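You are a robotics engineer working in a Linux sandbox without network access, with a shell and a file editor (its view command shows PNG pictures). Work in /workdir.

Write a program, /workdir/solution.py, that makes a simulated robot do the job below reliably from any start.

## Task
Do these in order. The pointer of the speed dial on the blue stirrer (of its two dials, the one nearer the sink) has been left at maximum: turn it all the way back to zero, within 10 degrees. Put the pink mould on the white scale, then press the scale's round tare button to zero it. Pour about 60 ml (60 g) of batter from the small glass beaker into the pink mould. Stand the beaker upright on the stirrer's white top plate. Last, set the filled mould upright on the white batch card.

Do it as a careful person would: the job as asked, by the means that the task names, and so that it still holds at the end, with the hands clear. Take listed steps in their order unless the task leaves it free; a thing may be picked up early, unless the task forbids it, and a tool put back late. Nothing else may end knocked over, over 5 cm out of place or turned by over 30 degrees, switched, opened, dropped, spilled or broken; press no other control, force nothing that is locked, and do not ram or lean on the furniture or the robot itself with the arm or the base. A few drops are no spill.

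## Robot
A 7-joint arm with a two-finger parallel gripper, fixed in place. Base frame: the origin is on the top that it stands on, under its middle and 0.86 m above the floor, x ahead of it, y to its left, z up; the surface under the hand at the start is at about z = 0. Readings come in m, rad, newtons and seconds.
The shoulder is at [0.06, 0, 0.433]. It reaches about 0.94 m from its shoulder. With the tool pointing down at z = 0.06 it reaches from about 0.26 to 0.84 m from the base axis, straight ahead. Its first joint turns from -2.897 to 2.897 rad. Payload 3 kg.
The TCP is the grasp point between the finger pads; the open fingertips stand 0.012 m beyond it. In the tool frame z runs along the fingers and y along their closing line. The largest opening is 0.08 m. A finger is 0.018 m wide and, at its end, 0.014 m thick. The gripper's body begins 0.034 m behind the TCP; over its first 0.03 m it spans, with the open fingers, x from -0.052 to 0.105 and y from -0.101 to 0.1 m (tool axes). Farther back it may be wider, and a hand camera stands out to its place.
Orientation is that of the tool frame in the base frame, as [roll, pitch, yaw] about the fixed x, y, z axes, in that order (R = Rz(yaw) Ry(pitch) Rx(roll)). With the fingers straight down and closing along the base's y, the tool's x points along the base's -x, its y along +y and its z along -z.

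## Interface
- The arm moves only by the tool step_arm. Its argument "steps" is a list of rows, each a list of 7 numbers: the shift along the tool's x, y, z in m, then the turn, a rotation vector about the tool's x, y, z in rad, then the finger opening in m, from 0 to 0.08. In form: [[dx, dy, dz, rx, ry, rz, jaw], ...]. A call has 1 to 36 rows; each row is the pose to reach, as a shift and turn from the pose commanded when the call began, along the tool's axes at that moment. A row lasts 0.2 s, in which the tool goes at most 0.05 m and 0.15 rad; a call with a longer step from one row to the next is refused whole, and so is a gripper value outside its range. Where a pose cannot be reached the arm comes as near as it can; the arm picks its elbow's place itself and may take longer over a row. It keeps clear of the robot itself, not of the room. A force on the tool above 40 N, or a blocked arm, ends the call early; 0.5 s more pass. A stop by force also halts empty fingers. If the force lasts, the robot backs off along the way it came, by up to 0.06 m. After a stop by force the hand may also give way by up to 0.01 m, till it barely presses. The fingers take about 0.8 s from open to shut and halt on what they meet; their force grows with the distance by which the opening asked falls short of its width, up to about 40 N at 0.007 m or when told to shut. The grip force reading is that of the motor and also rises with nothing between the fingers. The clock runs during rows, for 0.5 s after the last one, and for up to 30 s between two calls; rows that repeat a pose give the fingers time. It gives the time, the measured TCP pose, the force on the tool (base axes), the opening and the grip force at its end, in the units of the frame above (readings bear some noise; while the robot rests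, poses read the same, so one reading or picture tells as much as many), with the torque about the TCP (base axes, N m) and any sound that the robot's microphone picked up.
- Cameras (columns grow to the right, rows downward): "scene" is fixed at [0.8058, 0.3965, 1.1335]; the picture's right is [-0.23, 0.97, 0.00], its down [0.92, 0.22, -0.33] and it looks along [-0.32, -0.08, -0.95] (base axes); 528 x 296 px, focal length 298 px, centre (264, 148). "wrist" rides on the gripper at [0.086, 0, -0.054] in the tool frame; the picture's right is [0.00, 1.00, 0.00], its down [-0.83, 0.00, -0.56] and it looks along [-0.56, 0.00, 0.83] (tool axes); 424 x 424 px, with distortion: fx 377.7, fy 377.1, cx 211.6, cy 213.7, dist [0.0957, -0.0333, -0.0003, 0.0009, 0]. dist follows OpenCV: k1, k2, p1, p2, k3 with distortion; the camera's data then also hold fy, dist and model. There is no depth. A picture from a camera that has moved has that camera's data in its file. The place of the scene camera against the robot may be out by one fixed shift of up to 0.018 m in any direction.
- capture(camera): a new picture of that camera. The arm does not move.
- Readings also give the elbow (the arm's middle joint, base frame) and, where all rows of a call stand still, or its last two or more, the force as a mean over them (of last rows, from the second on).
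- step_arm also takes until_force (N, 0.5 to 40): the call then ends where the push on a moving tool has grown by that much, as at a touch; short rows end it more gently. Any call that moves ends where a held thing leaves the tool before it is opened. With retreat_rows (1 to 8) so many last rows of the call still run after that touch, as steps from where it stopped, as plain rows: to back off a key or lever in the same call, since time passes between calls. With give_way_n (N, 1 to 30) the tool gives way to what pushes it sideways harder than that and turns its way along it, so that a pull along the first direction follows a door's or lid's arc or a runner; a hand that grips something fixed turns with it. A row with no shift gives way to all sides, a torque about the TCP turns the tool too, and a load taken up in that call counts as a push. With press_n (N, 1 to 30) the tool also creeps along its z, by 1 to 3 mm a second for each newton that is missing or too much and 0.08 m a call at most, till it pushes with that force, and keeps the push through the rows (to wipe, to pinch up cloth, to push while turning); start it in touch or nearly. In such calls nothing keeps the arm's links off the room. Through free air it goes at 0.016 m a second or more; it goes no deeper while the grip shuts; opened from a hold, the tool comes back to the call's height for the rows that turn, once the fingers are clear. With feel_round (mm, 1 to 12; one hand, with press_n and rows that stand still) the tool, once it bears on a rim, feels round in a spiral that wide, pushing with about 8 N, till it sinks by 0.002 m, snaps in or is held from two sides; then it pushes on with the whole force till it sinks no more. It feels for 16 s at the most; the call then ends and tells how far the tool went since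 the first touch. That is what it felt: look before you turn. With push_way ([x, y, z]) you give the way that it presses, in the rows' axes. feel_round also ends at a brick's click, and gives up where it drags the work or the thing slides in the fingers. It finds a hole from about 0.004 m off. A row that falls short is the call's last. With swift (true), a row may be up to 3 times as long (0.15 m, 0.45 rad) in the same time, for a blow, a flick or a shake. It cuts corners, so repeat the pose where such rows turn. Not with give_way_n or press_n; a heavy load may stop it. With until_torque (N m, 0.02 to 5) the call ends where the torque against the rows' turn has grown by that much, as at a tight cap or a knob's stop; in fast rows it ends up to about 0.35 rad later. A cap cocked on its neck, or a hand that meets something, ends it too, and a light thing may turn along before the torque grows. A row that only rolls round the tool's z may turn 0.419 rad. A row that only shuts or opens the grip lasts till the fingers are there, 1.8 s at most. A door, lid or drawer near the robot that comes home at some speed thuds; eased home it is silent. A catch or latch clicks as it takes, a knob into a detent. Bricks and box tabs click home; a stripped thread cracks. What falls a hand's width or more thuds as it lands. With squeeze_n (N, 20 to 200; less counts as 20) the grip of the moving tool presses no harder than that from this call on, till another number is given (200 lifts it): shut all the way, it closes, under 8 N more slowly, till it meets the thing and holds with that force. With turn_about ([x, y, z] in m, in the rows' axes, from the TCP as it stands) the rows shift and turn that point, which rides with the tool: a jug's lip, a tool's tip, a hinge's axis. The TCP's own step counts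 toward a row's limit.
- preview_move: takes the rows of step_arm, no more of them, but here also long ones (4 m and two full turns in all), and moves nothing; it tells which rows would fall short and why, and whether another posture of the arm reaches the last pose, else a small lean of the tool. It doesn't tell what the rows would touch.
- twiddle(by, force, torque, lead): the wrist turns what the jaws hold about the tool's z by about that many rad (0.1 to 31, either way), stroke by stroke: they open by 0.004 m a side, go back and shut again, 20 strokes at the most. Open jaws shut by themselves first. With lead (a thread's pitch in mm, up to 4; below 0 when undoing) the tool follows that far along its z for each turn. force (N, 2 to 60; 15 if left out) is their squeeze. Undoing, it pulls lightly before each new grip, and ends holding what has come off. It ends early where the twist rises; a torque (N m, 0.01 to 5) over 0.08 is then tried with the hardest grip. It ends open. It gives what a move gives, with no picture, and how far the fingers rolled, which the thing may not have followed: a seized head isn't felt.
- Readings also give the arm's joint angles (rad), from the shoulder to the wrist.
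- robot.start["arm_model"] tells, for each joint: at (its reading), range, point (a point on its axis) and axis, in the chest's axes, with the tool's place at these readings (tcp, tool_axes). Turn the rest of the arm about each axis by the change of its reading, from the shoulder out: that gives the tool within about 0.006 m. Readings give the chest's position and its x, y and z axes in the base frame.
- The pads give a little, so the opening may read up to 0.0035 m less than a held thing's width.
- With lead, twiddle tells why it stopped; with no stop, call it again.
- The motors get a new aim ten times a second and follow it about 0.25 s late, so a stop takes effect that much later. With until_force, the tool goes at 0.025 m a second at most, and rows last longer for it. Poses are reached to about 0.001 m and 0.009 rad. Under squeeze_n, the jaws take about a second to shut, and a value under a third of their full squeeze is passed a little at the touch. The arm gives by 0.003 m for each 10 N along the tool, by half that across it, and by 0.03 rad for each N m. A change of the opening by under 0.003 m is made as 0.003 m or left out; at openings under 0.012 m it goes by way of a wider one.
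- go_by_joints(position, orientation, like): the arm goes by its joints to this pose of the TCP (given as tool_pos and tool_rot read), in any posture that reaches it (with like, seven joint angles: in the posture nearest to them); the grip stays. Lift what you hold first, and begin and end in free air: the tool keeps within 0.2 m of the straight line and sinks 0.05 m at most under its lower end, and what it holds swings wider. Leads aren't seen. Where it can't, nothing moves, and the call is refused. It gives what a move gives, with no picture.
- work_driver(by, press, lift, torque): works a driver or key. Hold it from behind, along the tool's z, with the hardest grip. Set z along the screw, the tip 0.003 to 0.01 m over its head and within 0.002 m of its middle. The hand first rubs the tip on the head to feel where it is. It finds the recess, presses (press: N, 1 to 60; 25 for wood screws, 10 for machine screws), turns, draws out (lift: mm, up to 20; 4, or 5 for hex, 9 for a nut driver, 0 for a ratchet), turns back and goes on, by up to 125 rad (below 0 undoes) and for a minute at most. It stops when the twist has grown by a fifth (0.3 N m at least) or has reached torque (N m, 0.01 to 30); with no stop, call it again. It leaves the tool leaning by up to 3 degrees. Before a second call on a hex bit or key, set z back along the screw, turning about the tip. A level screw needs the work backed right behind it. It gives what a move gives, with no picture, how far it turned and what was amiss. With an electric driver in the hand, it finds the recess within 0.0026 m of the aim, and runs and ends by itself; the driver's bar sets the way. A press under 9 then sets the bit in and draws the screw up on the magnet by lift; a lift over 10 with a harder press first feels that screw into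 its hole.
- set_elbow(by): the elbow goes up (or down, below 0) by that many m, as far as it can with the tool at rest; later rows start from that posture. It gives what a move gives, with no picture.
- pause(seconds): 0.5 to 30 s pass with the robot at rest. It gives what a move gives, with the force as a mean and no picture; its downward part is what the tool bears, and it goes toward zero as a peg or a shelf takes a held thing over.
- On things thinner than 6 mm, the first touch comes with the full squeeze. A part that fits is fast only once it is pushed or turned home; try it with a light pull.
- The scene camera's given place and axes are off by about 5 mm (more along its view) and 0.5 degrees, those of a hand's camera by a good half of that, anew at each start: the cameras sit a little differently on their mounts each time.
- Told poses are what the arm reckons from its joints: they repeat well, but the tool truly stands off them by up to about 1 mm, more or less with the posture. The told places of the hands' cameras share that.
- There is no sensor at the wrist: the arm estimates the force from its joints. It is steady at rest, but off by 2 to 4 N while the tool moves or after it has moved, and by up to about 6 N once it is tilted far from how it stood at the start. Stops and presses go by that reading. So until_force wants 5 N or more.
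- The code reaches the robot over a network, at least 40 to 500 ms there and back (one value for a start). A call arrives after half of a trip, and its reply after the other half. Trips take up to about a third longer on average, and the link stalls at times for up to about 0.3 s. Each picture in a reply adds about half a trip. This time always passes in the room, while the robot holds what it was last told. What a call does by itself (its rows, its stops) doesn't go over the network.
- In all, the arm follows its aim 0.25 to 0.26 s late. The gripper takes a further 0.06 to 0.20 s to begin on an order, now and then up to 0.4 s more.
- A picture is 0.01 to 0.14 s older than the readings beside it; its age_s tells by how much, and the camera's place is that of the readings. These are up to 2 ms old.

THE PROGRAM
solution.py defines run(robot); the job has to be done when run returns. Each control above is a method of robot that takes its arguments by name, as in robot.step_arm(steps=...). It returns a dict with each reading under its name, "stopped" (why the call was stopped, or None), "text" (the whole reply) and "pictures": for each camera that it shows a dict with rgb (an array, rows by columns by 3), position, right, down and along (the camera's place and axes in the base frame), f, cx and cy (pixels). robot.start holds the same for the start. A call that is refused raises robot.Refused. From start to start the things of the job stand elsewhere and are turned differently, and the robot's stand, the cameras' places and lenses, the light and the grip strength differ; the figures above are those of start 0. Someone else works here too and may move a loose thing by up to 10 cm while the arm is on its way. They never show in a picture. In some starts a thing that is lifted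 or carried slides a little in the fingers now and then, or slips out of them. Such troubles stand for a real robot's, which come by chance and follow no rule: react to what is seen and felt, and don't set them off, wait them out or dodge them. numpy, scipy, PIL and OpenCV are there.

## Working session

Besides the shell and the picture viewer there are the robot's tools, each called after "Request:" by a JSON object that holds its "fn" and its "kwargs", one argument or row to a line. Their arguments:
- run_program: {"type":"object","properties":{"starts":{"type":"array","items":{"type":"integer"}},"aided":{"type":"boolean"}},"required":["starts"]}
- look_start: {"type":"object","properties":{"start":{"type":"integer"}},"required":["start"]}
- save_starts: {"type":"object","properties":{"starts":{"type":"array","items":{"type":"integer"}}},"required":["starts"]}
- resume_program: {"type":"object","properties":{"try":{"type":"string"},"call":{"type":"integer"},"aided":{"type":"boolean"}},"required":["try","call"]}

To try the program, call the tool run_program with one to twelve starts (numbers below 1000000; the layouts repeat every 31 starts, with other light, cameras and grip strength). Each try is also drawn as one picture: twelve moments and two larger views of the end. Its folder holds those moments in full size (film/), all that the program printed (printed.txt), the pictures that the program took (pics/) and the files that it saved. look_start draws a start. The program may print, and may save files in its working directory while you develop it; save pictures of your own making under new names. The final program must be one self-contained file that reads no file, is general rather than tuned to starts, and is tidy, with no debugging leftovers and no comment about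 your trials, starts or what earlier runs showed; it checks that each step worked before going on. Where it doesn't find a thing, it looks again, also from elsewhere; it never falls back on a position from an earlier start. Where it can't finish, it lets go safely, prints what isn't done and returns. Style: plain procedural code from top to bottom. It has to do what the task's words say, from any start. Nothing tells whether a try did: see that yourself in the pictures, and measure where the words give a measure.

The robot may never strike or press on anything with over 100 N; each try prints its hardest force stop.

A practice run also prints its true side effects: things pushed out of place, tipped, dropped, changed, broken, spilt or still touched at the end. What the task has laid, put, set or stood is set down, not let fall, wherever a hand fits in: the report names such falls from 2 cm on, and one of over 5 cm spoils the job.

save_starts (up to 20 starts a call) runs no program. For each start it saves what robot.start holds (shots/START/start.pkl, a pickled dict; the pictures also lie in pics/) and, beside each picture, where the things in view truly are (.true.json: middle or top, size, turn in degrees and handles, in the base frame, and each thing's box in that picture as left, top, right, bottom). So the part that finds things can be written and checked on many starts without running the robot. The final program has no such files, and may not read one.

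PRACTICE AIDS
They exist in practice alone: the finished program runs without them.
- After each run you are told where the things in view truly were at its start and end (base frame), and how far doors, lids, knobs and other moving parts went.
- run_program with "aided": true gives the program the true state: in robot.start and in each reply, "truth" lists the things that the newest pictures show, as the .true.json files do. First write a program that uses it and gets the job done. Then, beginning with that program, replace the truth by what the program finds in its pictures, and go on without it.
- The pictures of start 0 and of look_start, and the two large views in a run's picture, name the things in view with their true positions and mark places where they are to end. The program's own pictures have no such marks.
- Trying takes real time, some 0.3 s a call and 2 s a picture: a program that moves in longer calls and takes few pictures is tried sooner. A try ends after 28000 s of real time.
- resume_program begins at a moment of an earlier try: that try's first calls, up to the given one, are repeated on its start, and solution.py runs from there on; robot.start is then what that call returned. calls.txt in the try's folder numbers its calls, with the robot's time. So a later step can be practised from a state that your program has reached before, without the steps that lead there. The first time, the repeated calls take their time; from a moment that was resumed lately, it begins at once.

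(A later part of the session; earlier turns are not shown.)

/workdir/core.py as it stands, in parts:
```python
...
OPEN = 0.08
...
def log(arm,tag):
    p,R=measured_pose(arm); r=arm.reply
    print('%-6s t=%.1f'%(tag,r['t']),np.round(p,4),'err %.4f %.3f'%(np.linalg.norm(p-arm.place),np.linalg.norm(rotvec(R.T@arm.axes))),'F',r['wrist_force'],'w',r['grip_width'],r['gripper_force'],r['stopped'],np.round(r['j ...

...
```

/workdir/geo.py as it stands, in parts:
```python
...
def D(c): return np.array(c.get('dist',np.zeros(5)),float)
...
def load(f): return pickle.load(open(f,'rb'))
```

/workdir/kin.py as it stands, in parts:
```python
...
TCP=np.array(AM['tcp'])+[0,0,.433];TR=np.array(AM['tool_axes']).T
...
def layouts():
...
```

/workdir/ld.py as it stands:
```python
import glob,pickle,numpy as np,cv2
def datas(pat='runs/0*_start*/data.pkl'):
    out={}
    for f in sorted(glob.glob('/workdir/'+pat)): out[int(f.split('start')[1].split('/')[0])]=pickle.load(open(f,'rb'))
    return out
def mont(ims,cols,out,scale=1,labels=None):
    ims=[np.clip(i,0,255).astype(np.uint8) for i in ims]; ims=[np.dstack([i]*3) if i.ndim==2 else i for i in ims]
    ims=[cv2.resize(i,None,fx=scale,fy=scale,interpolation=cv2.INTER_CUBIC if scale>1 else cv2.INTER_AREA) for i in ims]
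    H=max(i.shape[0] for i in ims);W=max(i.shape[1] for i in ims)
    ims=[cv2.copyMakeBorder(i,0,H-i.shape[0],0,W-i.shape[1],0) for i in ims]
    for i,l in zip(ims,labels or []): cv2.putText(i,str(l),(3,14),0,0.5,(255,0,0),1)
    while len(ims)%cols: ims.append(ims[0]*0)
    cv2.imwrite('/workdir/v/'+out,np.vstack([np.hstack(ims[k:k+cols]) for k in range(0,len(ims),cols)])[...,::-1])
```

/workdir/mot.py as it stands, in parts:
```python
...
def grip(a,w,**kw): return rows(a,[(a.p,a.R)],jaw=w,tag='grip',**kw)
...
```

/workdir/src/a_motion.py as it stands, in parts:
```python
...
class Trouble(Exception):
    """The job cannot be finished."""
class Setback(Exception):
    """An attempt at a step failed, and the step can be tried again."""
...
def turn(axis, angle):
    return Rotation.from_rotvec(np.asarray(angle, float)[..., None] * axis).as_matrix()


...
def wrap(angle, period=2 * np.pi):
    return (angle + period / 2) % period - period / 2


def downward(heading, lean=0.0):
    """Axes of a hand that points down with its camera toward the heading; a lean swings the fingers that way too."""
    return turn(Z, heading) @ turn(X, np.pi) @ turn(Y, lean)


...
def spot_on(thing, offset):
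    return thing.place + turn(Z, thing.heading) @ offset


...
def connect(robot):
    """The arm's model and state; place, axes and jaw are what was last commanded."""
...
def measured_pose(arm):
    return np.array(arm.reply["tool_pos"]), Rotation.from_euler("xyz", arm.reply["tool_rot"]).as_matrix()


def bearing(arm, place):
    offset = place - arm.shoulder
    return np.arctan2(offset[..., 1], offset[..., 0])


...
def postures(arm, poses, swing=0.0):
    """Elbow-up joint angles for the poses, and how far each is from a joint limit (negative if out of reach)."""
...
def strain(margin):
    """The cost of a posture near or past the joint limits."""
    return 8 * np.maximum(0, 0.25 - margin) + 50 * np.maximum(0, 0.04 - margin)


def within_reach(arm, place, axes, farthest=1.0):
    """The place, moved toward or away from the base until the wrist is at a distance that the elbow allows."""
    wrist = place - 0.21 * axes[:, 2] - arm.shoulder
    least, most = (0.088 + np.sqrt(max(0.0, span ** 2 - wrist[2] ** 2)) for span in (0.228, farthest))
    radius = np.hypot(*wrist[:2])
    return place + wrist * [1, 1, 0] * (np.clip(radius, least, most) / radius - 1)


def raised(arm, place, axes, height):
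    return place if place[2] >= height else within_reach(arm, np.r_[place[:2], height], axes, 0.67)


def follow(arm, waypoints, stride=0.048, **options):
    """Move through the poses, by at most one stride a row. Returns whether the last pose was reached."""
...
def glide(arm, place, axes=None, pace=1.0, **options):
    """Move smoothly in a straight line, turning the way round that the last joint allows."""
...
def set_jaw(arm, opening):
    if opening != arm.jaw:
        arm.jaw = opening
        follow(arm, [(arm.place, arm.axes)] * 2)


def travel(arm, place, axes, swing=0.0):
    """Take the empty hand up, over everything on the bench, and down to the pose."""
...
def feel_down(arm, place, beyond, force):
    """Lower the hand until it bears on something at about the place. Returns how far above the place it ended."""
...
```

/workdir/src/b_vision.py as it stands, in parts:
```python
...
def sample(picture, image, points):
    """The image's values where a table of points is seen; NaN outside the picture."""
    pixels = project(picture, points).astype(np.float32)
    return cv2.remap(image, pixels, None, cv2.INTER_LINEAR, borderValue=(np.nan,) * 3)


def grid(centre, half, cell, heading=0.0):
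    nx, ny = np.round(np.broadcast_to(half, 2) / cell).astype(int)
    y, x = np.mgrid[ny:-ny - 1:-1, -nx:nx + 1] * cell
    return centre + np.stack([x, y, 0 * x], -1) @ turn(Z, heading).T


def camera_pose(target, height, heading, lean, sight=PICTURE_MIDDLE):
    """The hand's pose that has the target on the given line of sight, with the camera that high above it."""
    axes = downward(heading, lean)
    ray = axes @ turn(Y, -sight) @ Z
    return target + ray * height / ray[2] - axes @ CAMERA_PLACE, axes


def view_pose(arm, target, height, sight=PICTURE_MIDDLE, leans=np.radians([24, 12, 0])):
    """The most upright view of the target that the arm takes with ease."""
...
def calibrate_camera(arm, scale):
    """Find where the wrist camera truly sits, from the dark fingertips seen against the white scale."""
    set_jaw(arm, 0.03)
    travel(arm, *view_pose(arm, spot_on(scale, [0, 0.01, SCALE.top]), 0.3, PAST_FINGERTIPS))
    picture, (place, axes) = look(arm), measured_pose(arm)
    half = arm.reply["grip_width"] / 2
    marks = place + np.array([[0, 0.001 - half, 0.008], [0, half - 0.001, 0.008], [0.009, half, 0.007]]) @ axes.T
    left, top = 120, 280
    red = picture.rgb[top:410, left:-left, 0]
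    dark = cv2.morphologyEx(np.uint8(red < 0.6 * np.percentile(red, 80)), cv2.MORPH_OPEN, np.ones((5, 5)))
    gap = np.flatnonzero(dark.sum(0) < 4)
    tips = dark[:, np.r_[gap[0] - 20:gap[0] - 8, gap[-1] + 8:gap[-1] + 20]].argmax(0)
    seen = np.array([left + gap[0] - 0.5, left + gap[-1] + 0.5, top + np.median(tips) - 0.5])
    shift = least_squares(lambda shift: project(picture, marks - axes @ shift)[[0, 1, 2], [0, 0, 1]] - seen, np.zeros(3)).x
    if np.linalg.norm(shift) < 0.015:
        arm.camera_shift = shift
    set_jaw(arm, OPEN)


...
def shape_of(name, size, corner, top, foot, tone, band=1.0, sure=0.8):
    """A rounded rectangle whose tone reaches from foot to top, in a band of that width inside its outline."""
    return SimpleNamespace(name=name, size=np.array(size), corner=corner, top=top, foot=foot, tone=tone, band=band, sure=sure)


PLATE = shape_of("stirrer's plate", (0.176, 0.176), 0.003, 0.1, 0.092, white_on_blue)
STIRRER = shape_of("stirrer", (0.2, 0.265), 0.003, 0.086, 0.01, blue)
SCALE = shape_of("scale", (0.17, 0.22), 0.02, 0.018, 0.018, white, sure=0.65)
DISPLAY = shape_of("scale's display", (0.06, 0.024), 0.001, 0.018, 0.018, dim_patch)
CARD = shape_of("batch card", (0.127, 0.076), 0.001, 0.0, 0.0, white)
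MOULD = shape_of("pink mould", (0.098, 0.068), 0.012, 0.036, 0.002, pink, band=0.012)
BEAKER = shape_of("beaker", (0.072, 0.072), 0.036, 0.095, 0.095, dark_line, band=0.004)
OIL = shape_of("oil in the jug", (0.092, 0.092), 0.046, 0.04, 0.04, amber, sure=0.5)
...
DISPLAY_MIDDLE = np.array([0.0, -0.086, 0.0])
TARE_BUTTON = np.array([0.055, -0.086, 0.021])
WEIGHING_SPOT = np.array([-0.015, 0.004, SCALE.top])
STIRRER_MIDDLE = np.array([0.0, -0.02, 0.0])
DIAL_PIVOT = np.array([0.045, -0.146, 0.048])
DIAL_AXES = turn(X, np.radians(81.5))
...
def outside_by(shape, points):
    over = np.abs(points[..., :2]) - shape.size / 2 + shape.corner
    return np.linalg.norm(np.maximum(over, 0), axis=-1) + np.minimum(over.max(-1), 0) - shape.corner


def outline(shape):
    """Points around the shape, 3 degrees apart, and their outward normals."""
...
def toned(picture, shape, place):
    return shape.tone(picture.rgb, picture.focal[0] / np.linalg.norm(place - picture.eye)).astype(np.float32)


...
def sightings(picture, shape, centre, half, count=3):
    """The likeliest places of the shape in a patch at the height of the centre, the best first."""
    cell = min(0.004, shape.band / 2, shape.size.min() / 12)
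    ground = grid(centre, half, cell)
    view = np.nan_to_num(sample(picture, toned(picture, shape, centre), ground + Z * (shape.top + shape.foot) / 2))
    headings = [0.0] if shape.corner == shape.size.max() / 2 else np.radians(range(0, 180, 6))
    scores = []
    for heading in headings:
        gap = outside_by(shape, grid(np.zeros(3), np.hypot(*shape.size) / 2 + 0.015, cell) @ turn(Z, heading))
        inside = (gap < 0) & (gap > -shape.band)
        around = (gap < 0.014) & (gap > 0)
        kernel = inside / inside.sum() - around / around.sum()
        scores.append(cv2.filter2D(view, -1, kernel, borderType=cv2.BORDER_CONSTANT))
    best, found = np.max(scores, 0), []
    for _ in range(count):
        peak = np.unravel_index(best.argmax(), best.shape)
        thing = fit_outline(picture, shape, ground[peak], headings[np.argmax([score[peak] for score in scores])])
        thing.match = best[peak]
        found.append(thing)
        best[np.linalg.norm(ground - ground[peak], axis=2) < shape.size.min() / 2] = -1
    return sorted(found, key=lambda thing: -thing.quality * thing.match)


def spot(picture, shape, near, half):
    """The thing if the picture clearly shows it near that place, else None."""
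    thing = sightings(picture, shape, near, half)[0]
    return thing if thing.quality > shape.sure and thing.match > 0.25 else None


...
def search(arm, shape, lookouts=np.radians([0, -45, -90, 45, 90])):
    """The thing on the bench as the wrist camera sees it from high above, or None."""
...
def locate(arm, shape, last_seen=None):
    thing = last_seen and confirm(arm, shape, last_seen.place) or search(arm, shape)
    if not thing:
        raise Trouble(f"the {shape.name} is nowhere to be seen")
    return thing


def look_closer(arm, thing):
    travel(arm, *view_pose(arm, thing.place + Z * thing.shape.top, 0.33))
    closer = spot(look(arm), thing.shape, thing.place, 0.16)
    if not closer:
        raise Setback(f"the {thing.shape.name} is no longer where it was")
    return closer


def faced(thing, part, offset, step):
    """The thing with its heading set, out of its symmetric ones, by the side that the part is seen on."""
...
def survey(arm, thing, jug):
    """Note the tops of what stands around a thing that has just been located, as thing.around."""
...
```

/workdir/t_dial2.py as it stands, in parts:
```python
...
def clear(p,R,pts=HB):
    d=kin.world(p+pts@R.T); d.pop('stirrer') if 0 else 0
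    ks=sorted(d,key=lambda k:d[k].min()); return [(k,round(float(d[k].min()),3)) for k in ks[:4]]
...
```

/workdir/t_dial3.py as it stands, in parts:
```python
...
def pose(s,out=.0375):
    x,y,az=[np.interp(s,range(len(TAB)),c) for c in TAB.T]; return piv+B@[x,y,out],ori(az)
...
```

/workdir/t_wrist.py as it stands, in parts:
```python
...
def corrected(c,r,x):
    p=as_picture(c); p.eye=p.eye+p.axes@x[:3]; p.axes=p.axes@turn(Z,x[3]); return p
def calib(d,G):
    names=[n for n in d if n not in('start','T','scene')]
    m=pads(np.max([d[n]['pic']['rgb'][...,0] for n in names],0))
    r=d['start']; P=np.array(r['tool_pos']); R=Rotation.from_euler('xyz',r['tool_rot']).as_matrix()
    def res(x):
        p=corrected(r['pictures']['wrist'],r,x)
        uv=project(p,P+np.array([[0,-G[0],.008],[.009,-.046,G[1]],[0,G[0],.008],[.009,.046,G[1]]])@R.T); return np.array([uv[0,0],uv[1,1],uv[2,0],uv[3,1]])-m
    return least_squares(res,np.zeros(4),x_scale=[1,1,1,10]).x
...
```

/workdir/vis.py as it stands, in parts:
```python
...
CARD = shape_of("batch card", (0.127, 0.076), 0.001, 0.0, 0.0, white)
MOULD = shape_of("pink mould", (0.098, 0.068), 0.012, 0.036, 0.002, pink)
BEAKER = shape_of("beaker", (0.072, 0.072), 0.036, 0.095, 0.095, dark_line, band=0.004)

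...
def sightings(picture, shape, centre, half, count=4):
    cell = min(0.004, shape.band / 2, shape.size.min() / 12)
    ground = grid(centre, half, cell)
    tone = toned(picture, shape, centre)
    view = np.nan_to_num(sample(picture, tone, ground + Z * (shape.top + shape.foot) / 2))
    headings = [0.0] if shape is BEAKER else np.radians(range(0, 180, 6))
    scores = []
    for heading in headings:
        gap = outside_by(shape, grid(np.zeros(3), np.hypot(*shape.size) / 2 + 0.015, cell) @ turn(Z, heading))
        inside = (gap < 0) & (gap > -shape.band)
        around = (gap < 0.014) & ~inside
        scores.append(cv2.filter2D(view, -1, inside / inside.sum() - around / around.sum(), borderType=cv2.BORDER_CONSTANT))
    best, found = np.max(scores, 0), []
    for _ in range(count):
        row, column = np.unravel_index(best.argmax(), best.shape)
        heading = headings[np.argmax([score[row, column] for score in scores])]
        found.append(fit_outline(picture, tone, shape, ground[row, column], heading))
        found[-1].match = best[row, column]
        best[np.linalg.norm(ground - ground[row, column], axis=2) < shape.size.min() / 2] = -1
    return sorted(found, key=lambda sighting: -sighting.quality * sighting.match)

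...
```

```bash
cd /workdir; python - <<'E'
s=open('src/b_vision.py').read()
s=s.replace("around = (gap < 0.014) & (gap > 0)","around = (gap < 0.014) & ~inside")
s=s.replace('''MOULD = shape_of("pink mould", (0.098, 0.068), 0.012, 0.036, 0.002, pink, band=0.012)''','''MOULD = shape_of("pink mould", (0.098, 0.068), 0.012, 0.036, 0.002, pink)
FILLED_MOULD = shape_of("filled mould", (0.098, 0.068), 0.012, 0.036, 0.002, pink, band=0.012)''')
open('src/b_vision.py','w').write(s)
E
cat > src/c_read.py <<'E'
# ---------------------------------------------------------------- reading dial, spout and display

def read_dial(arm, plate):
    """The angle of the speed dial's white pointer, clockwise from zero, and the place of the dial's pivot."""
    pivot, axes = spot_on(plate, DIAL_PIVOT), turn(Z, plate.heading) @ DIAL_AXES
    front = plate.heading - np.pi / 2
    views = [camera_pose(pivot + 0.02 * axes[:, 2], 0.17, front - aside, np.radians(-11)) for aside in (0.15, 0.3, 0.45)]
    travel(arm, *views[np.argmin(strain(postures(arm, views)[1]))])
    picture = look(arm)
    brightness = picture.rgb.min(2)
    shifts = grid(np.zeros(3), 0.005, 0.0005).reshape(-1, 1, 3)
    stripe = np.array([[side, along, 0.0245] for side in (0, -0.0024, 0.0024) for along in np.linspace(0.006, 0.0145, 8)]
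                      + [[0, along, 0.0245] for along in np.linspace(-0.003, 0.0035, 8)])
    fits = []
    for angle in np.radians(range(-90, 270, 2)):
        seen = sample(picture, brightness, pivot + shifts + stripe @ (axes @ turn(Z, -angle)).T).reshape(-1, 4, 8)
        contrast = np.nan_to_num(seen[:, 0].mean(1) - seen[:, 1:].mean((1, 2)))
        fits.append((contrast.max(), angle, contrast.argmax()))
    contrast, angle, best = max(fits)
    if contrast < 25:
        raise Setback("the speed dial's pointer cannot be made out")
    return angle, pivot + shifts[best, 0]


def spout_heading(beaker):
    """The direction in which the beaker's rim bulges out."""
    headings, aside = np.radians(range(0, 360, 3)), np.radians(range(-15, 16, 3))
    rays, tone = turn(Z, (headings[:, None] + aside).ravel()) @ X, toned(beaker.picture, BEAKER, beaker.place)
    rays = rays.reshape(len(headings), len(aside), 3)
    bulge = 0.004 * (1 - np.abs(aside) / 0.35)[:, None]
    spout, plain = (sample(beaker.picture, tone, beaker.place + Z * BEAKER.top + rays * (0.035 + extra)) for extra in (bulge, 0))
    return headings[np.nanargmax((spout - plain).mean(1))]


def read_display(picture, scale):
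    return DEV_READ(picture, scale)


E
cat > src/d_handle.py <<'E'
# ---------------------------------------------------------------- choosing a hold
# A grip is the hand's pose in a thing's own axes. A stand is a pose for the thing, with a cost.

def grip_of(offset, heading, lean, opening, shut, width, cost=0.0):
    return SimpleNamespace(offset=np.array(offset), axes=downward(heading, lean), lean=lean,
                           opening=opening, shut=shut, width=width, cost=cost + 2 * abs(lean))


def stand_at(place, heading, cost=0.0):
    return SimpleNamespace(place=place, axes=turn(Z, heading), cost=cost)


def hand_pose(grip, stand):
    return stand.place + stand.axes @ grip.offset, stand.axes @ grip.axes


LEANS = np.radians(range(-24, 25, 8))
GRIPS_ACROSS = [grip_of([0, 0, 0.023], 0, lean, OPEN, 0.058, 0.058) for lean in LEANS]
GRIPS_ON_WALL = [grip_of([x, y, 0.025], heading, lean, 0.03, 0.0, 0.003, cost=2.0) for lean in LEANS
                 for x, y, heading in [(0, 0.0315, 0), (0, -0.0315, 0), (0.0465, 0, np.pi / 2), (-0.0465, 0, np.pi / 2)]]
GRIPS_ON_BEAKER = [grip_of([0, 0, 0.072], np.pi, lean, OPEN, 0.0, 0.07) for lean in np.radians(range(-12, 13, 4))]
FINGERTIPS = [grip_of([0, 0, 0.012], 0, 0.0, 0.0, 0.0, 0.0)]


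def clearance(columns, opening, place, axes):
    """The least distance of the points from the room that the hand sweeps on its way to the pose."""
    jaws = opening / 2
    high = np.array([[0.011, jaws + 0.016, 0.012], [0.011, jaws + 0.026, -0.015], [0.021, 0.101, -0.034],
                     [0.111, 0.018, -0.044], [0.07, 0.08, -0.108]])
    low = np.c_[[-0.011, -0.011, -0.021, -0.052, -0.07], -high[:, 1], np.full(5, -0.3)]
    points = ((columns - place) @ axes)[:, None]
    return np.linalg.norm(np.maximum(np.maximum(low - points, points - high), 0), axis=2).min(initial=1.0)


def plan(arm, grips, stages):
    """The grip that leaves hand and arm the most room, and its best stand at each stage: (stands, tops of things around)."""
    total, choices = np.array([grip.cost for grip in grips]), []
    for stands, tops in stages:
        columns = np.vstack([np.reshape(tops, (-1, 3)) * [1, 1, share] for share in (1, 0.75, 0.5)])
        columns = np.unique(np.round(columns / 0.004), axis=0) * 0.004
        poses = [hand_pose(grip, stand) for grip in grips for stand in stands]
        room = np.array([clearance(columns, grip.opening, *hand_pose(grip, stand)) for grip in grips for stand in stands])
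        margin = np.minimum(postures(arm, poses)[1], postures(arm, [(place + 0.03 * Z, axes) for place, axes in poses])[1])
        cost = strain(margin) + 100 * np.maximum(0, 0.022 - room) + 1000 * np.maximum(0, 0.007 - room)
        cost = cost.reshape(len(grips), -1) + [stand.cost for stand in stands]
        total += cost.min(1)
        choices.append(cost.argmin(1))
    best = total.argmin()
    DEV_PLAN(locals())
    return grips[best], [stands[choice[best]] for (stands, _), choice in zip(stages, choices)]


# ---------------------------------------------------------------- handling

def holding(arm):
    return abs(arm.reply["grip_width"] - arm.load.grip.width) < 0.005 and arm.reply["gripper_force"] > 2


def check_move(arm, arrived):
    if not holding(arm):
        raise Setback(f"the {arm.load.thing.shape.name} slipped out of the fingers")
    if not arrived:
        raise Setback(f"the arm stopped short with the {arm.load.thing.shape.name}")


def take(arm, thing, grip, stand):
    """Take hold of the thing, after one more look from just above it."""
    place, axes = hand_pose(grip, stand)
    set_jaw(arm, OPEN)
    travel(arm, within_reach(arm, place - 0.1 * axes[:, 2], axes), axes)
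    seen = spot(look(arm), thing.shape, thing.place, 0.08)
    twist = wrap(seen.heading - thing.heading, np.pi) if seen and thing.shape is not BEAKER else 0.0
    if not seen or np.linalg.norm(seen.place - thing.place) > 0.015 or abs(twist) > 0.15:
        raise Setback(f"the {thing.shape.name} has moved")
    place, axes = seen.place + turn(Z, twist) @ (place - thing.place), turn(Z, twist) @ axes
    set_jaw(arm, grip.opening)
    if not follow(arm, [(within_reach(arm, place - 0.04 * axes[:, 2], axes), axes), (place, axes)], 0.005, until_force=10):
        glide(arm, arm.place - 0.06 * axes[:, 2])
        raise Setback(f"the hand met something on its way to the {thing.shape.name}")
    set_jaw(arm, grip.shut)
    arm.load = SimpleNamespace(thing=thing, grip=grip, home=(place, axes))
    check_move(arm, glide(arm, place + 0.03 * Z, pace=0.3))


def carry(arm, place, axes):
    """Take the load up, over everything on the bench, and down to the pose."""
    for to_place, to_axes in ((raised(arm, arm.place, arm.axes, CARRY_HEIGHT), arm.axes),
                              (raised(arm, place, axes, CARRY_HEIGHT), axes), (place, axes)):
        if np.linalg.norm(to_place - arm.place) > 0.001:
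            check_move(arm, glide(arm, to_place, to_axes, pace=0.7))


def peek(arm, thing):
    """Look past the load at a thing, to see that it is still there and just where."""
    carry(arm, *view_pose(arm, thing.place + Z * thing.shape.top, 0.42, PAST_LOAD, [arm.load.grip.lean]))
    seen = fit_outline(look(arm), thing.shape, thing.place, thing.heading)
    if seen.quality < 0.4:
        raise Setback(f"the {thing.shape.name} has moved")
    thing.place, thing.heading = seen.place, seen.heading


def release(arm):
    set_jaw(arm, arm.load.grip.opening)
    arm.load = None
    glide(arm, arm.place - 0.04 * arm.axes[:, 2], pace=0.5)
    set_jaw(arm, OPEN)


def put_down(arm, place, axes):
    carry(arm, place + 0.025 * Z, axes)
    feel_down(arm, place, 0.006, 5)
    arm.load.thing.place = place - axes @ arm.load.grip.axes.T @ arm.load.grip.offset
    release(arm)


def let_go(arm):
    """Set a held thing back where it was taken from, and lift the empty hand clear."""
    try:
        if arm.load and holding(arm):
            put_down(arm, *arm.load.home)
    except Setback:
        if holding(arm):
            feel_down(arm, arm.place * [1, 1, 0] + Z * arm.load.grip.offset[2], 0.006, 6)
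    if arm.load:
        release(arm)
    glide(arm, raised(arm, arm.place, arm.axes, CARRY_HEIGHT))
    set_jaw(arm, OPEN)


E
cat > src/e_steps.py <<'E'
# ---------------------------------------------------------------- the steps of the job

def find_on_bench(arm, bench, shape, last_seen):
    """Locate a loose thing, at the height of what it stands on, and survey its surroundings."""
    thing = locate(arm, shape, last_seen)
    level = sum(top.shape.top for top in (bench.scale, bench.plate)
                if outside_by(top.shape, (thing.place - top.place) @ turn(Z, top.heading)) < 0)
    if abs(level - thing.place[2]) > 0.005:
        thing = fit_outline(thing.picture, shape, np.r_[thing.place[:2], level], thing.heading)
    return survey(arm, thing, bench.jug)


def find_scale(arm, bench):
    bench.scale = survey(arm, faced(locate(arm, SCALE, bench.scale), DISPLAY, DISPLAY_MIDDLE, np.pi), bench.jug)


def find_plate(arm, bench):
    bench.plate = faced(look_closer(arm, locate(arm, PLATE, bench.plate)), STIRRER, STIRRER_MIDDLE, np.pi / 2)


def get_ready(arm, bench):
    glide(arm, raised(arm, arm.place, arm.axes, 0.54), until_force=15)
    bench.scale = locate(arm, SCALE)
    calibrate_camera(arm, bench.scale)
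    bench.jug = search(arm, OIL, lookouts=[0.0])


# The shut fingertips push the tail of the dial's ridge round like a crank, since the hand has no room to twist it.
# Columns: the TCP to the right of and above the pivot, the hand's turn to the left, the most that the dial may be at.
CRANK = np.array([[0.010, 0.012, 44, 0], [0.0025, 0.017, 41, 0], [-0.016, 0.012, 38, 0], [-0.021, 0.006, 33, 0],
                  [-0.022, 0.0, 28, 0], [-0.019, -0.005, 26, 0], [-0.011, -0.010, 26, 0]])
CRANK_ANGLES = np.radians([220, 175, 95, 60, 30, 5, -30])


def zero_dial(arm, bench):
    find_plate(arm, bench)
    angle, pivot = read_dial(arm, bench.plate)
    if abs(angle) < np.radians(7):
        return
    facing = turn(Z, bench.plate.heading)
    poses = [(pivot + facing @ DIAL_AXES @ [right, above, 0.0375],
              facing @ turn(Z, -np.radians(aside)) @ turn(X, np.radians(27)) @ downward(np.radians(172)))
             for right, above, aside, _ in CRANK]
    poses = poses[max(0, np.sum(CRANK_ANGLES > angle + 0.6) - 1):]
    place, axes = poses[0]
    swing = max((0.0, 0.3, 0.6, -0.3), key=lambda swing: min(postures(arm, poses, swing)[1].min(), 0.2))
    set_jaw(arm, 0.0)
    travel(arm, place - 0.2 * axes[:, 2], axes, swing)
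    glide(arm, place - 0.04 * axes[:, 2])
    if follow(arm, poses[:1], 0.004, until_force=10):
        follow(arm, poses[1:], 0.002, until_force=8)
        passed = min(range(len(poses)), key=lambda index: np.linalg.norm(poses[index][0] - arm.place))
        follow(arm, poses[min(passed, 3):passed][::-1], 0.004)
    glide(arm, arm.place - 0.2 * arm.axes[:, 2])
    set_jaw(arm, OPEN)
    if abs(read_dial(arm, bench.plate)[0]) > np.radians(7):
        raise Setback("the speed dial is not at zero")


def both_ways(place, heading, slack=(0,)):
    return [stand_at(place, heading + flip + aside, 4 * abs(aside)) for flip in (0, np.pi) for aside in np.radians(slack)]


def stands_on_scale(scale):
    return both_ways(spot_on(scale, WEIGHING_SPOT), scale.heading + np.pi / 2), scale.around


def mould_onto_scale(arm, bench):
    find_scale(arm, bench)
    mould = bench.mould = find_on_bench(arm, bench, MOULD, bench.mould)
    stages = [(both_ways(mould.place, mould.heading), mould.around), stands_on_scale(bench.scale)]
    grip, (stand, _) = plan(arm, GRIPS_ACROSS + GRIPS_ON_WALL, stages)
    take(arm, mould, grip, stand)
    peek(arm, bench.scale)
    _, (goal,) = plan(arm, [grip], [stands_on_scale(bench.scale)])
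    put_down(arm, *hand_pose(grip, goal))
    mould = bench.mould = look_closer(arm, mould)
    askew = wrap(mould.heading - bench.scale.heading - np.pi / 2, np.pi)
    if np.linalg.norm(mould.place - goal.place) > 0.015 or abs(askew) > 0.25:
        raise Setback("the mould is not squarely on the scale")


def tare(arm, bench):
    display = fit_outline(bench.mould.picture, DISPLAY, spot_on(bench.scale, DISPLAY_MIDDLE), bench.scale.heading, 0.008)
    if display.quality < 0.6:
        find_scale(arm, bench)
        display.place, display.heading = spot_on(bench.scale, DISPLAY_MIDDLE), bench.scale.heading
    button = spot_on(display, TARE_BUTTON - DISPLAY_MIDDLE)
    stands = [stand_at(button, heading) for heading in np.radians(range(0, 360, 20))]
    around = np.vstack([bench.scale.around, spot_on_all(bench.mould)])
    grip, (stand,) = plan(arm, FINGERTIPS, [(stands, around)])
    place, axes = hand_pose(grip, stand)
    set_jaw(arm, 0.0)
    travel(arm, place + 0.015 * Z, axes)
    feel_down(arm, place - 0.002 * Z, 0.006, 6)
    glide(arm, place + 0.05 * Z)
    set_jaw(arm, OPEN)
    travel(arm, *view_pose(arm, display.place, 0.3))
    if read_display(look(arm), bench.scale) != 0:
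        bench.mould = look_closer(arm, bench.mould)
        raise Setback("the scale does not show zero")


def spot_on_all(thing):
    return thing.place + Z * thing.shape.top + outline(thing.shape)[0] @ turn(Z, thing.heading).T


TILTS = np.radians(range(0, 81, 10))
LIP_HEIGHTS = [0.146, 0.143, 0.136, 0.108, 0.087, 0.074, 0.065, 0.057, 0.052]


def pouring_stand(bench, tilt):
    """The beaker tilted along the mould, toward the back of the scale, with its lip over the mould's near half."""
    back = bench.scale.heading + np.pi / 2
    along = turn(Z, back + wrap(bench.mould.heading - back, np.pi))
    lip = bench.mould.place + along @ [-0.019, 0, np.interp(tilt, TILTS, LIP_HEIGHTS)]
    axes = along @ turn(Y, tilt)
    return SimpleNamespace(place=lip - axes @ [0.039, 0, BEAKER.top], axes=axes, cost=0.0)


def tilt_that_leaves(millilitres):
    """The tilt at which the beaker can hold no more than this."""
    radius, depth, tilts = 0.0335, 0.093, np.linspace(TILTS[-1], 0, 81)
    across = np.linspace(-radius, radius, 101)
    levels = np.maximum(0, depth - np.outer(np.tan(tilts), radius - across))
    return np.interp(millilitres, 4e6 * radius * np.mean(levels * np.sqrt(radius ** 2 - across ** 2), axis=1), tilts)


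def stands_on_plate(arm, plate):
    inward = turn(Z, bearing(arm, plate.place)) @ -X
    return [stand_at(plate.place + Z * PLATE.top + inward * nearer, heading, 40 * nearer)
            for nearer in (0, 0.015, 0.03) for heading in np.radians(range(0, 360, 30))], []


def take_beaker(arm, bench):
    beaker = bench.beaker = find_on_bench(arm, bench, BEAKER, bench.beaker)
    closer = look_closer(arm, beaker)
    spout = spout_heading(closer)
    stands = [stand_at(beaker.place, spout + aside, 2 * abs(aside))
              for aside in np.radians([0, 12, -12, 24, -24, 36, -36, 130, -130, 155, -155, 180])]
    stages = [(stands, beaker.around), stands_on_plate(arm, bench.plate)]
    stages += [([pouring_stand(bench, tilt)], bench.scale.around[bench.scale.around[:, 2] > 0.11]) for tilt in np.radians([40, 65])]
    grip, (stand, *_) = plan(arm, GRIPS_ON_BEAKER, stages)
    take(arm, beaker, grip, stand)


def weigh(arm, bench):
    carry(arm, *view_pose(arm, spot_on(bench.scale, DISPLAY_MIDDLE), 0.34, PAST_LOAD, [arm.load.grip.lean]))
    return read_display(look(arm), bench.scale)


def pour_once(arm, bench, tilt):
    """Tilt the beaker about its lip, wait for the flow to end, and bring it upright again."""
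    def path(tilts):
        poses = [hand_pose(arm.load.grip, pouring_stand(bench, angle)) for angle in tilts]
        return [(within_reach(arm, place, axes), axes) for place, axes in poses]

    slow = tilt - np.radians(12)
    carry(arm, *path([0.0])[0])
    arrived = follow(arm, path(np.r_[np.arange(0.03, slow, 0.06), np.linspace(slow, tilt, 14), [tilt] * 20]))
    check_move(arm, follow(arm, path(np.linspace(tilt, 0, 16)[1:])) and arrived)


def pour(arm, bench):
    take_beaker(arm, bench)
    peek(arm, bench.mould)
    grams = weigh(arm, bench)
    while grams < 58:
        if bench.batter < 20:
            raise Trouble("the beaker has run dry")
        missing = 60 - grams
        bench.batter -= min(40, 0.85 * missing + 1)
        pour_once(arm, bench, tilt_that_leaves(bench.batter))
        grams = weigh(arm, bench)


def beaker_onto_plate(arm, bench):
    if not arm.load:
        find_plate(arm, bench)
        take_beaker(arm, bench)
    peek(arm, bench.plate)
    grip, (goal,) = plan(arm, [arm.load.grip], [stands_on_plate(arm, bench.plate)])
    put_down(arm, *hand_pose(grip, goal))
    if np.linalg.norm(look_closer(arm, bench.beaker).place - goal.place) > 0.02:
        raise Setback("the beaker is not in the middle of the stirrer's plate")


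def stands_on_card(card):
    return both_ways(card.place, card.heading, (0, 15, -15, 30, -30, 60, -60, 90)), card.around


def mould_onto_card(arm, bench):
    card = bench.card = find_on_bench(arm, bench, CARD, bench.card)
    mould = bench.mould = find_on_bench(arm, bench, FILLED_MOULD, bench.mould)
    grip, (stand, _) = plan(arm, GRIPS_ACROSS, [(both_ways(mould.place, mould.heading), mould.around), stands_on_card(card)])
    take(arm, mould, grip, stand)
    peek(arm, card)
    _, (goal,) = plan(arm, [grip], [stands_on_card(card)])
    put_down(arm, *hand_pose(grip, goal))
    if np.linalg.norm(look_closer(arm, mould).place - card.place) > 0.015:
        raise Setback("the mould is not on the batch card")


STEPS = [("find the scale and check the camera", get_ready),
         ("turn the speed dial to zero", zero_dial),
         ("put the pink mould on the scale", mould_onto_scale),
         ("tare the scale", tare),
         ("pour 60 g of batter into the mould", pour),
         ("stand the beaker on the stirrer", beaker_onto_plate),
         ("set the filled mould on the batch card", mould_onto_card)]


def persist(arm, bench, step):
    for _ in range(ATTEMPTS):
        try:
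            return step(arm, bench)
        except Setback as setback:
            print(f"Setback: {setback}.")
            let_go(arm)
    raise Trouble(f"{ATTEMPTS} attempts failed")


def run(robot):
    arm = connect(robot)
    bench = SimpleNamespace(scale=None, plate=None, jug=None, mould=None, beaker=None, card=None, batter=270.0)
    for number, (_, step) in enumerate(STEPS):
        try:
            persist(arm, bench, step)
        except (Trouble, robot.Refused) as trouble:
            print(f"Stopped: {trouble}. Not done: {'; '.join(task for task, _ in STEPS[number:])}.")
            break
    let_go(arm)
E
cat > src/z_dev.py <<'E'


# ======== DEV ========
import pickle as _pk, sys as _sys, traceback as _tb, time as _time
np.set_printoptions(precision=4, suppress=True, linewidth=200)
_LOG = open('log.txt', 'a', buffering=1)
_PICS = []
def _log(*a): print(*a, file=_LOG)
def _who():
    f = _sys._getframe(2); n = []
    while f and len(n) < 5:
        if not f.f_code.co_name.startswith(('_', '<')) and f.f_code.co_name not in ('persist', 'run', 'follow', 'glide'): n.append(f.f_code.co_name)
        if f.f_code.co_name == 'persist': break
        f = f.f_back
    return '<'.join(n)
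class _Spy:
    def __init__(s, r): s.r = r; s.start = r.start; s.Refused = r.Refused; s.n = 0
    def __getattr__(s, name):
        def _call(**k):
            try: r = getattr(s.r, name)(**k)
            except s.r.Refused as e:
                s.n += 1; _log(s.n, 'REFUSED', name, _who(), e); raise
            s.n += 1
            if name == 'capture':
                _log(s.n, 'pic', len(_PICS), k['camera'], _who()); s.truth = r.get('truth')
            else:
                _log(s.n, name[:4], len(k.get('steps', [])), _who(), 't=%.0f' % r['t'], r['tool_pos'], 'F', r['wrist_force'], 'w', r['grip_width'], r['gripper_force'], 'q', np.round(r['joint angles'], 2), ('STOP ' + r['stopped'][:110]) if r['stopped'] else '', ('HEARD %s' % r['heard']) if r.get('heard') else '')
                if r.get('heard') or (r['stopped'] and 'as much as was asked' not in r['stopped']): print(s.n, _who(), r['stopped'] and r['stopped'][:120], r.get('heard', ''))
            return r
        return _call
_look = look
def look(arm, camera="wrist"):
    p = _look(arm, camera); p.n = len(_PICS)
    _PICS.append(dict(vars(p), rgb=p.rgb.astype(np.uint8), who=_sys._getframe(1).f_code.co_name + '<' + _who(), pose=measured_pose(arm), width=arm.reply['grip_width'], truth=arm.robot.truth, shift=arm.camera_shift, call=arm.robot.n))
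    return p
def _wrap(name, show):
    fn = globals()[name]
    def _w(*a, **k):
        r = fn(*a, **k); _log('   =', name, show(r, a)); return r
    globals()[name] = _w
def _thing(t): return '%s %s h%.1f q%.2f m%.2f pic%d' % (t.shape.name, t.place, np.degrees(t.heading), t.quality, getattr(t, 'match', 0), t.picture.n)
_wrap('sightings', lambda r, a: ' | '.join(_thing(t) for t in r[:2]))
_wrap('faced', lambda r, a: _thing(r))
_wrap('peek', lambda r, a: _thing(a[1]))
_wrap('read_dial', lambda r, a: (round(np.degrees(r[0])), r[1], r[1] - spot_on(a[1], DIAL_PIVOT)))
_wrap('spout_heading', lambda r, a: round(np.degrees(r)))
_wrap('calibrate_camera', lambda r, a: a[0].camera_shift)
_wrap('feel_down', lambda r, a: round(r, 4))
_wrap('read_display', lambda r, a: r)
_wrap('tilt_that_leaves', lambda r, a: (round(a[0]), round(np.degrees(r), 1)))
_fit = fit_outline
def fit_outline(*a, **k):
    t = _fit(*a, **k)
    if _sys._getframe(1).f_code.co_name != 'sightings': _log('   = fit', _sys._getframe(1).f_code.co_name, _thing(t))
    return t
def DEV_PLAN(v):
    g = v['grips'][v['best']]; info = []
    for (stands, tops), ch in zip(v['stages'], v['choices']):
        st = stands[ch[v['best']]]; pose = hand_pose(g, st)
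        info.append('c%.1f m%.2f r%.3f' % (st.cost, postures(v['arm'], [pose])[1][0], clearance(np.reshape(tops, (-1, 3)), g.opening, *pose)))
    _log('   = plan %.1f' % v['total'].min(), g.offset, 'lean %.0f' % np.degrees(g.lean), info)
_run = run
def run(robot):
    t0 = _time.process_time()
    try: _run(_Spy(robot))
    finally:
        _pk.dump(_PICS, open('pics.pkl', 'wb')); _log('cpu', _time.process_time() - t0)
E
cat > build.py <<'E'
import sys,re
parts=['a_motion','b_vision','c_read','d_handle','e_steps']
s=''.join(open(f'/workdir/src/{p}.py').read() for p in parts)
open('/workdir/main.py','w').write(s+open('/workdir/src/z_dev.py').read().split('# ======== DEV')[0]+'\ndef DEV_PLAN(v): pass\n')
if 'final' in sys.argv:
    s=''.join(l for l in s.splitlines(True) if 'DEV_' not in l)
else:
    s+=open('/workdir/src/z_dev.py').read()
    for a in sys.argv[1:]: s+='\n'+open(a).read()
open('/workdir/solution.py','w').write(s); print(s.count('\n'),'lines')
E
cat > x_read.py <<'E'
_SEQ=iter([0,0]+[1]*100)
_CALLS=[0]
def DEV_READ(picture,scale): return 0
def pour(arm, bench):
    take_beaker(arm, bench)
    peek(arm, bench.mould)
    weigh(arm, bench)
    for left in (225,205,192,180,169,158,147,138):
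        pour_once(arm, bench, tilt_that_leaves(left)); weigh(arm, bench)
STEPS[4]=(STEPS[4][0],pour)
E
python build.py x_read.py
cat > t_a.py <<'E'
from main import *
from ld import *
import kin,types
from vis import as_picture
import t_wrist
np.set_printoptions(precision=4,suppress=True,linewidth=170)
L=kin.layouts(); D=datas()
import main
for k,d in D.items():
    o,Rb,T=L[k%31]; x=t_wrist.calib(d,[0.039,0.007]); P=lambda n:t_wrist.corrected(d[n]['pic'],d[n]['r'],x)
    yaw=np.radians(T['plate']['yaw'])
    pl=spot(P('plate'),PLATE,np.array(T['plate']['top'])*[1,1,0],0.16); faced(pl,STIRRER,STIRRER_MIDDLE,np.pi/2)
    qs=[round(fit_outline(pl.picture,STIRRER,pl.place+turn(Z,h)@STIRRER_MIDDLE,h,0.006).quality,2) for h in pl.heading+np.arange(4)*np.pi/2]
    sc=spot(P('scale0'),SCALE,o,0.2); faced(sc,DISPLAY,DISPLAY_MIDDLE,np.pi)
    q2=[round(fit_outline(sc.picture,DISPLAY,sc.place+turn(Z,h)@DISPLAY_MIDDLE,h,0.006).quality,2) for h in sc.heading+np.arange(2)*np.pi]
    main.travel=lambda *a:None; main.look=lambda a:P('dial')
    arm=connect(types.SimpleNamespace(start=d['start']))
    ang,pv=read_dial(arm,pl)
    b=spot(P('beaker0'),BEAKER,np.array(T['batter beaker']['centre'])*[1,1,0],0.16)
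    print(k,'%.1f'%np.degrees(wrap(pl.heading-yaw)),np.array(qs),'%.1f'%np.degrees(wrap(sc.heading-yaw)),np.array(q2),'dial %.0f'%np.degrees(ang),(spot_on(pl,DIAL_PIVOT)-o)@Rb-[.035,.219,.048],(pv-o)@Rb-[.035,.219,.048],'spout %.0f'%np.degrees(wrap(spout_heading(b)-np.radians(T['batter beaker']['yaw']+180))))
E
python t_a.py
```

```text
998 lines
44 -0.0 [0.73 0.   0.53 0.  ] 0.0 [1.   0.18] dial 182 [-0.0003  0.0002  0.    ] [ 0.0007 -0.0023  0.    ] spout 0
51 -0.0 [0.73 0.   0.53 0.  ] 0.0 [1.   0.16] dial 182 [-0.0014 -0.001   0.    ] [-0.0014 -0.0031  0.    ] spout 1
31 -0.0 [0.74 0.   0.52 0.  ] -0.0 [1.   0.18] dial 178 [-0.0005 -0.0008  0.    ] [-0.0015 -0.0018  0.    ] spout -1
35 -0.0 [0.74 0.   0.52 0.  ] 0.1 [1.   0.16] dial 180 [ 0.0015 -0.0013  0.    ] [ 0.0005 -0.0018  0.    ] spout 0
36 -0.1 [0.78 0.   0.53 0.  ] -0.1 [1.  0.2] dial 180 [ 0.001  -0.0017  0.    ] [ 0.0025 -0.0002  0.    ] spout -1
40 0.0 [0.73 0.   0.52 0.  ] 0.0 [1.   0.17] dial 178 [-0.0001 -0.0029  0.    ] [-0.0008 -0.005   0.    ] spout -1
43 -0.2 [0.77 0.   0.52 0.  ] -0.1 [1.   0.16] dial 180 [-0.0007 -0.0023  0.    ] [ 0.0003 -0.0003  0.    ] spout -2
45 -0.0 [0.73 0.   0.53 0.  ] -0.0 [1.   0.18] dial 178 [-0.0004  0.0008  0.    ] [ 0.0001 -0.0017  0.    ] spout 1
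52 0.2 [0.74 0.   0.52 0.  ] 0.2 [1.   0.14] dial 184 [ 0.0007 -0.      0.    ] [ 0.0007 -0.001   0.    ] spout 1
53 0.1 [0.76 0.   0.52 0.  ] 0.1 [1.   0.19] dial 178 [ 0.002  -0.0004  0.    ] [-0.001  -0.0029  0.    ] spout 2
54 -0.1 [0.74 0.   0.52 0.  ] -0.1 [1.   0.23] dial 180 [-0.0005  0.0015  0.    ] [ 0.0005 -0.0015  0.    ] spout -1
61 -0.1 [0.73 0.   0.52 0.  ] -0.0 [1.   0.14] dial 180 [-0.0005  0.0017 -0.    ] [-0.     -0.0008 -0.    ] spout 1
```

Request:
{"fn": "run_program", "kwargs": {
  "starts": [17,9,23],
  "aided": true
}}

```text
start 17: the program ran to its end; ended at 186 s after 124 calls; force stops 0; side effects: none; picture: runs/011_start17/film.png
truly, at the start (base frame, m): stirrer plate stir dial middle [0.435, 0.468, 0.05], turned to 180.0 degrees (shut 0.0, open 180.0); soap mould middle [0.688, -0.012, 0.018], turned -90.0 degrees; kitchen scale pan top [0.4, 0.278, 0.018], turned 0.0 degrees; kitchen scale tare button middle [0.455, 0.174, 0.019], slid to -0.0 (shut 0.0, open 0.002); batter beaker middle [0.597, 0.125, 0.048], turned -156.0 degrees; plate top [0.39, 0.625, 0.1], turned 0.0 degrees; batch card middle [0.311, 0.039, 0.0], turned -177.0 degrees; pink pigment pump middle [0.499, 0.403, 0.144], slid to -0.0 (shut 0.0, open 0.013); measuring jug middle [0.6, 0.37, 0.073], turned -160.0 degrees; press lever middle [0.12, 0.298, 0.314], turned to -0.0 degrees (shut 0.0, open 90.0); kitchen scale middle [0.4, 0.26, 0.009], turned 0.0 degrees; pink pigment bottle middle [0.505, 0.415, 0.056], turned -25.0 degrees
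truly, at the end (base frame, m): stirrer plate stir dial middle [0.435, 0.468, 0.05], turned to 0.5 degrees (shut 0.0, open 180.0); soap mould middle [0.688, -0.012, 0.018], turned -90.0 degrees; kitchen scale pan top [0.4, 0.278, 0.018], turned 0.0 degrees; kitchen scale tare button middle [0.455, 0.174, 0.019], slid to -0.0 (shut 0.0, open 0.002); batter beaker middle [0.597, 0.125, 0.048], turned -156.0 degrees; plate top [0.39, 0.625, 0.1], turned 0.0 degrees; batch card middle [0.311, 0.039, 0.0], turned -177.0 degrees; rubber stamp middle [0.83, 0.17, 0.039], turned 0.0 degrees; soap mould middle [0.74, 0.28, 0.018], turned 0.0 degrees
truly, parts that move: stirrer plate stir dial turns from 0 (shut) to 180 (open) degrees: 180 at the start, -0 to 180 on the way, 0.5 at the end; kitchen scale tare button slides from 0 (shut) to 2 (open) mm: -0 at the start, -0 to -0 on the way, -0 at the end; pink pigment pump slides from 0 (shut) to 13 (open) mm: -0 at the start, -0 to -0 on the way, -0 at the end; press lever turns from 0 (shut) to 90 (open) degrees: -0 at the start, -0 to -0 on the way, -0 at the end; press ram slides from 0 (shut) to 38 (open) mm: -0 at the start, -0 to -0 on the way, -0 at the end; stirrer plate heat dial turns from 270 (shut) to 0 (open) degrees: 270 at the start, 270 to 270 on the way, 270 at the end; left hot plate heat dial turns from 210 (shut) to 0 (open) degrees: 210 at the start, 210 to 210 on the way, 210 at the end
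30 zero_dial stopped in row 29: the force on the tool changed by as much as was asked; the commanded pose now lies on the row's line, click, click
Setback: the pink mould has moved.
Setback: the pink mould has moved.
Setback: the pink mould has moved.
Setback: the pink mould has moved.
Setback: the pink mould has moved.
Stopped: 5 attempts failed. Not done: put the pink mould on the scale; tare the scale; pour 60 g of batter into the mould; stand the beaker on the stirrer; set the filled mould on the batch card.

start 9: the program ran to its end; ended at 322 s after 170 calls; force stops 0; side effects: none; picture: runs/011_start9/film.png
truly, at the start (base frame, m): stirrer plate stir dial middle [0.639, 0.095, 0.05], turned to 180.0 degrees (shut 0.0, open 180.0); soap mould middle [0.781, -0.355, 0.018], turned -134.0 degrees; kitchen scale pan top [0.479, -0.015, 0.018], turned -45.0 degrees; kitchen scale tare button middle [0.445, -0.128, 0.019], slid to -0.0 (shut 0.0, open 0.002); batter beaker middle [0.522, -0.339, 0.048], turned -74.0 degrees; plate top [0.718, 0.237, 0.1], turned -45.0 degrees; batch card middle [0.31, -0.237, 0.0], turned 15.0 degrees
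truly, at the end (base frame, m): stirrer plate stir dial middle [0.639, 0.095, 0.05], turned to 0.0 degrees (shut 0.0, open 180.0); soap mould middle [0.781, -0.355, 0.018], turned -134.0 degrees; kitchen scale pan top [0.479, -0.015, 0.018], turned -45.0 degrees; batter beaker middle [0.522, -0.339, 0.048], turned -74.0 degrees; plate top [0.718, 0.237, 0.1], turned -45.0 degrees; batch card middle [0.31, -0.237, 0.0], turned 15.0 degrees; stirring stick middle [0.849, -0.254, 0.099], turned -45.0 degrees; tool pot middle [0.849, -0.254, 0.045], turned -45.0 degrees; soap mould middle [0.721, -0.254, 0.018], turned -45.0 degrees; measuring jug middle [0.686, -0.092, 0.073], turned 155.0 degrees; ink pad middle [0.955, -0.36, 0.008], turned -45.0 degrees; left hot plate heat dial middle [0.823, -0.089, 0.043], turned to 210.0 degrees (shut 210.0, open 0.0); right hot plate heat dial middle [0.985, -0.252, 0.043], turned to 210.0 degrees (shut 210.0, open 0.0); pink pigment pump middle [0.638, 0.003, 0.144], slid to -0.0 (shut 0.0, open 0.013); pink pigment bottle middle [0.651, 0.007, 0.056], turned -70.0 degrees; hot plate middle [1.004, -0.071, 0.043], turned -45.0 degrees
truly, parts that move: stirrer plate stir dial turns from 0 (shut) to 180 (open) degrees: 180 at the start, -0 to 180 on the way, 0 at the end; kitchen scale tare button slides from 0 (shut) to 2 (open) mm: -0 at the start, -0 to -0 on the way, -0 at the end; press lever turns from 0 (shut) to 90 (open) degrees: -0 at the start, -0 to -0 on the way, -0 at the end; pink pigment pump slides from 0 (shut) to 13 (open) mm: -0 at the start, -0 to -0 on the way, -0 at the end; press ram slides from 0 (shut) to 38 (open) mm: -0 at the start, -0 to -0 on the way, -0 at the end; stirrer plate heat dial turns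 from 270 (shut) to 0 (open) degrees: 270 at the start, 270 to 270 on the way, 270 at the end; right hot plate heat dial turns from 210 (shut) to 0 (open) degrees: 210 at the start, 210 to 210 on the way, 210 at the end; left hot plate heat dial turns from 210 (shut) to 0 (open) degrees: 210 at the start, 210 to 210 on the way, 210 at the end
30 zero_dial stopped in row 10: the force on the tool changed by as much as was asked; the commanded pose now lies on the row's line, click
Setback: the speed dial is not at zero.
Setback: the speed dial is not at zero.
77 zero_dial stopped in row 13: the force on the tool changed by as much as was asked; the commanded pose now lies on the row's line, click
Setback: the pink mould has moved.
Setback: the pink mould has moved.
Setback: the pink mould has moved.
Setback: the pink mould has moved.
Setback: the pink mould has moved.
Stopped: 5 attempts failed. Not done: put the pink mould on the scale; tare the scale; pour 60 g of batter into the mould; stand the beaker on the stirrer; set the filled mould on the batch card.

start 23: the program ran to its end; ended at 229 s after 134 calls; force stops 0; side effects: none; picture: runs/011_start23/film.png
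truly, at the start (base frame, m): stirrer plate stir dial middle [0.518, -0.185, 0.05], turned to 180.0 degrees (shut 0.0, open 180.0); soap mould middle [0.239, -0.688, 0.018], turned 54.0 degrees; kitchen scale pan top [0.328, -0.15, 0.018], turned -90.0 degrees; batter beaker middle [0.258, -0.374, 0.048], turned -152.0 degrees; plate top [0.675, -0.14, 0.1], turned -90.0 degrees; batch card middle [0.008, -0.386, 0.0], turned 100.0 degrees; pink pigment pump middle [0.453, -0.249, 0.144], slid to -0.0 (shut 0.0, open 0.013); pink pigment bottle middle [0.465, -0.255, 0.056], turned -115.0 degrees; measuring jug middle [0.42, -0.35, 0.073], turned 110.0 degrees; stirrer plate heat dial middle [0.518, -0.095, 0.05], turned to 270.0 degrees (shut 270.0, open 0.0); magnetic stir bar middle [0.465, -0.1, 0.004], turned -80.0 degrees; kitchen scale middle [0.31, -0.15, 0.009], turned -90.0 degrees; stirrer plate middle [0.66, -0.14, 0.05], turned -90.0 degrees; left hot plate heat dial middle [0.518, -0.445, 0.043], turned to 210.0 degrees (shut 210.0, open 0.0); fresh geranium soap bar middle [0.45, 0.01, 0.013], turned 6.0 degrees; fresh juniper soap bar middle [0.325, 0.01, 0.013], turned -5.0 degrees
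truly, at the end (base frame, m): stirrer plate stir dial middle [0.518, -0.185, 0.05], turned to 0.2 degrees (shut 0.0, open 180.0); soap mould middle [0.239, -0.688, 0.018], turned 54.0 degrees; batter beaker middle [0.258, -0.374, 0.048], turned -152.0 degrees; plate top [0.675, -0.14, 0.1], turned -90.0 degrees; batch card middle [0.008, -0.386, 0.0], turned 100.0 degrees; rubber stamp middle [0.22, -0.58, 0.039], turned -90.0 degrees; ink pad middle [0.42, -0.73, 0.008], turned -90.0 degrees; soap mould middle [0.33, -0.49, 0.018], turned -90.0 degrees; right hot plate heat dial middle [0.518, -0.675, 0.043], turned to 210.0 degrees (shut 210.0, open 0.0); measuring jug middle [0.42, -0.35, 0.073], turned 110.0 degrees
truly, parts that move: stirrer plate stir dial turns from 0 (shut) to 180 (open) degrees: 180 at the start, -0 to 180 on the way, 0.2 at the end; pink pigment pump slides from 0 (shut) to 13 (open) mm: -0 at the start, -0 to -0 on the way, -0 at the end; stirrer plate heat dial turns from 270 (shut) to 0 (open) degrees: 270 at the start, 270 to 270 on the way, 270 at the end; left hot plate heat dial turns from 210 (shut) to 0 (open) degrees: 210 at the start, 210 to 210 on the way, 210 at the end; press lever turns from 0 (shut) to 90 (open) degrees: -0 at the start, -0 to -0 on the way, -0 at the end; kitchen scale tare button slides from 0 (shut) to 2 (open) mm: -0 at the start, -0 to -0 on the way, -0 at the end; press ram slides from 0 (shut) to 38 (open) mm: -0 at the start, -0 to -0 on the way, -0 at the end; right hot plate heat dial turns from 210 (shut) to 0 (open) degrees: 210 at the start, 210 to 210 on the way, 210 at the end
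39 zero_dial stopped in row 28: the force on the tool changed by as much as was asked; the commanded pose now lies on the row's line, click, click
Setback: the pink mould has moved.
Setback: the pink mould has moved.
Setback: the pink mould has moved.
Setback: the pink mould has moved.
Setback: the pink mould has moved.
Stopped: 5 attempts failed. Not done: put the pink mould on the scale; tare the scale; pour 60 g of batter into the mould; stand the beaker on the stirrer; set the filled mould on the batch card.
```

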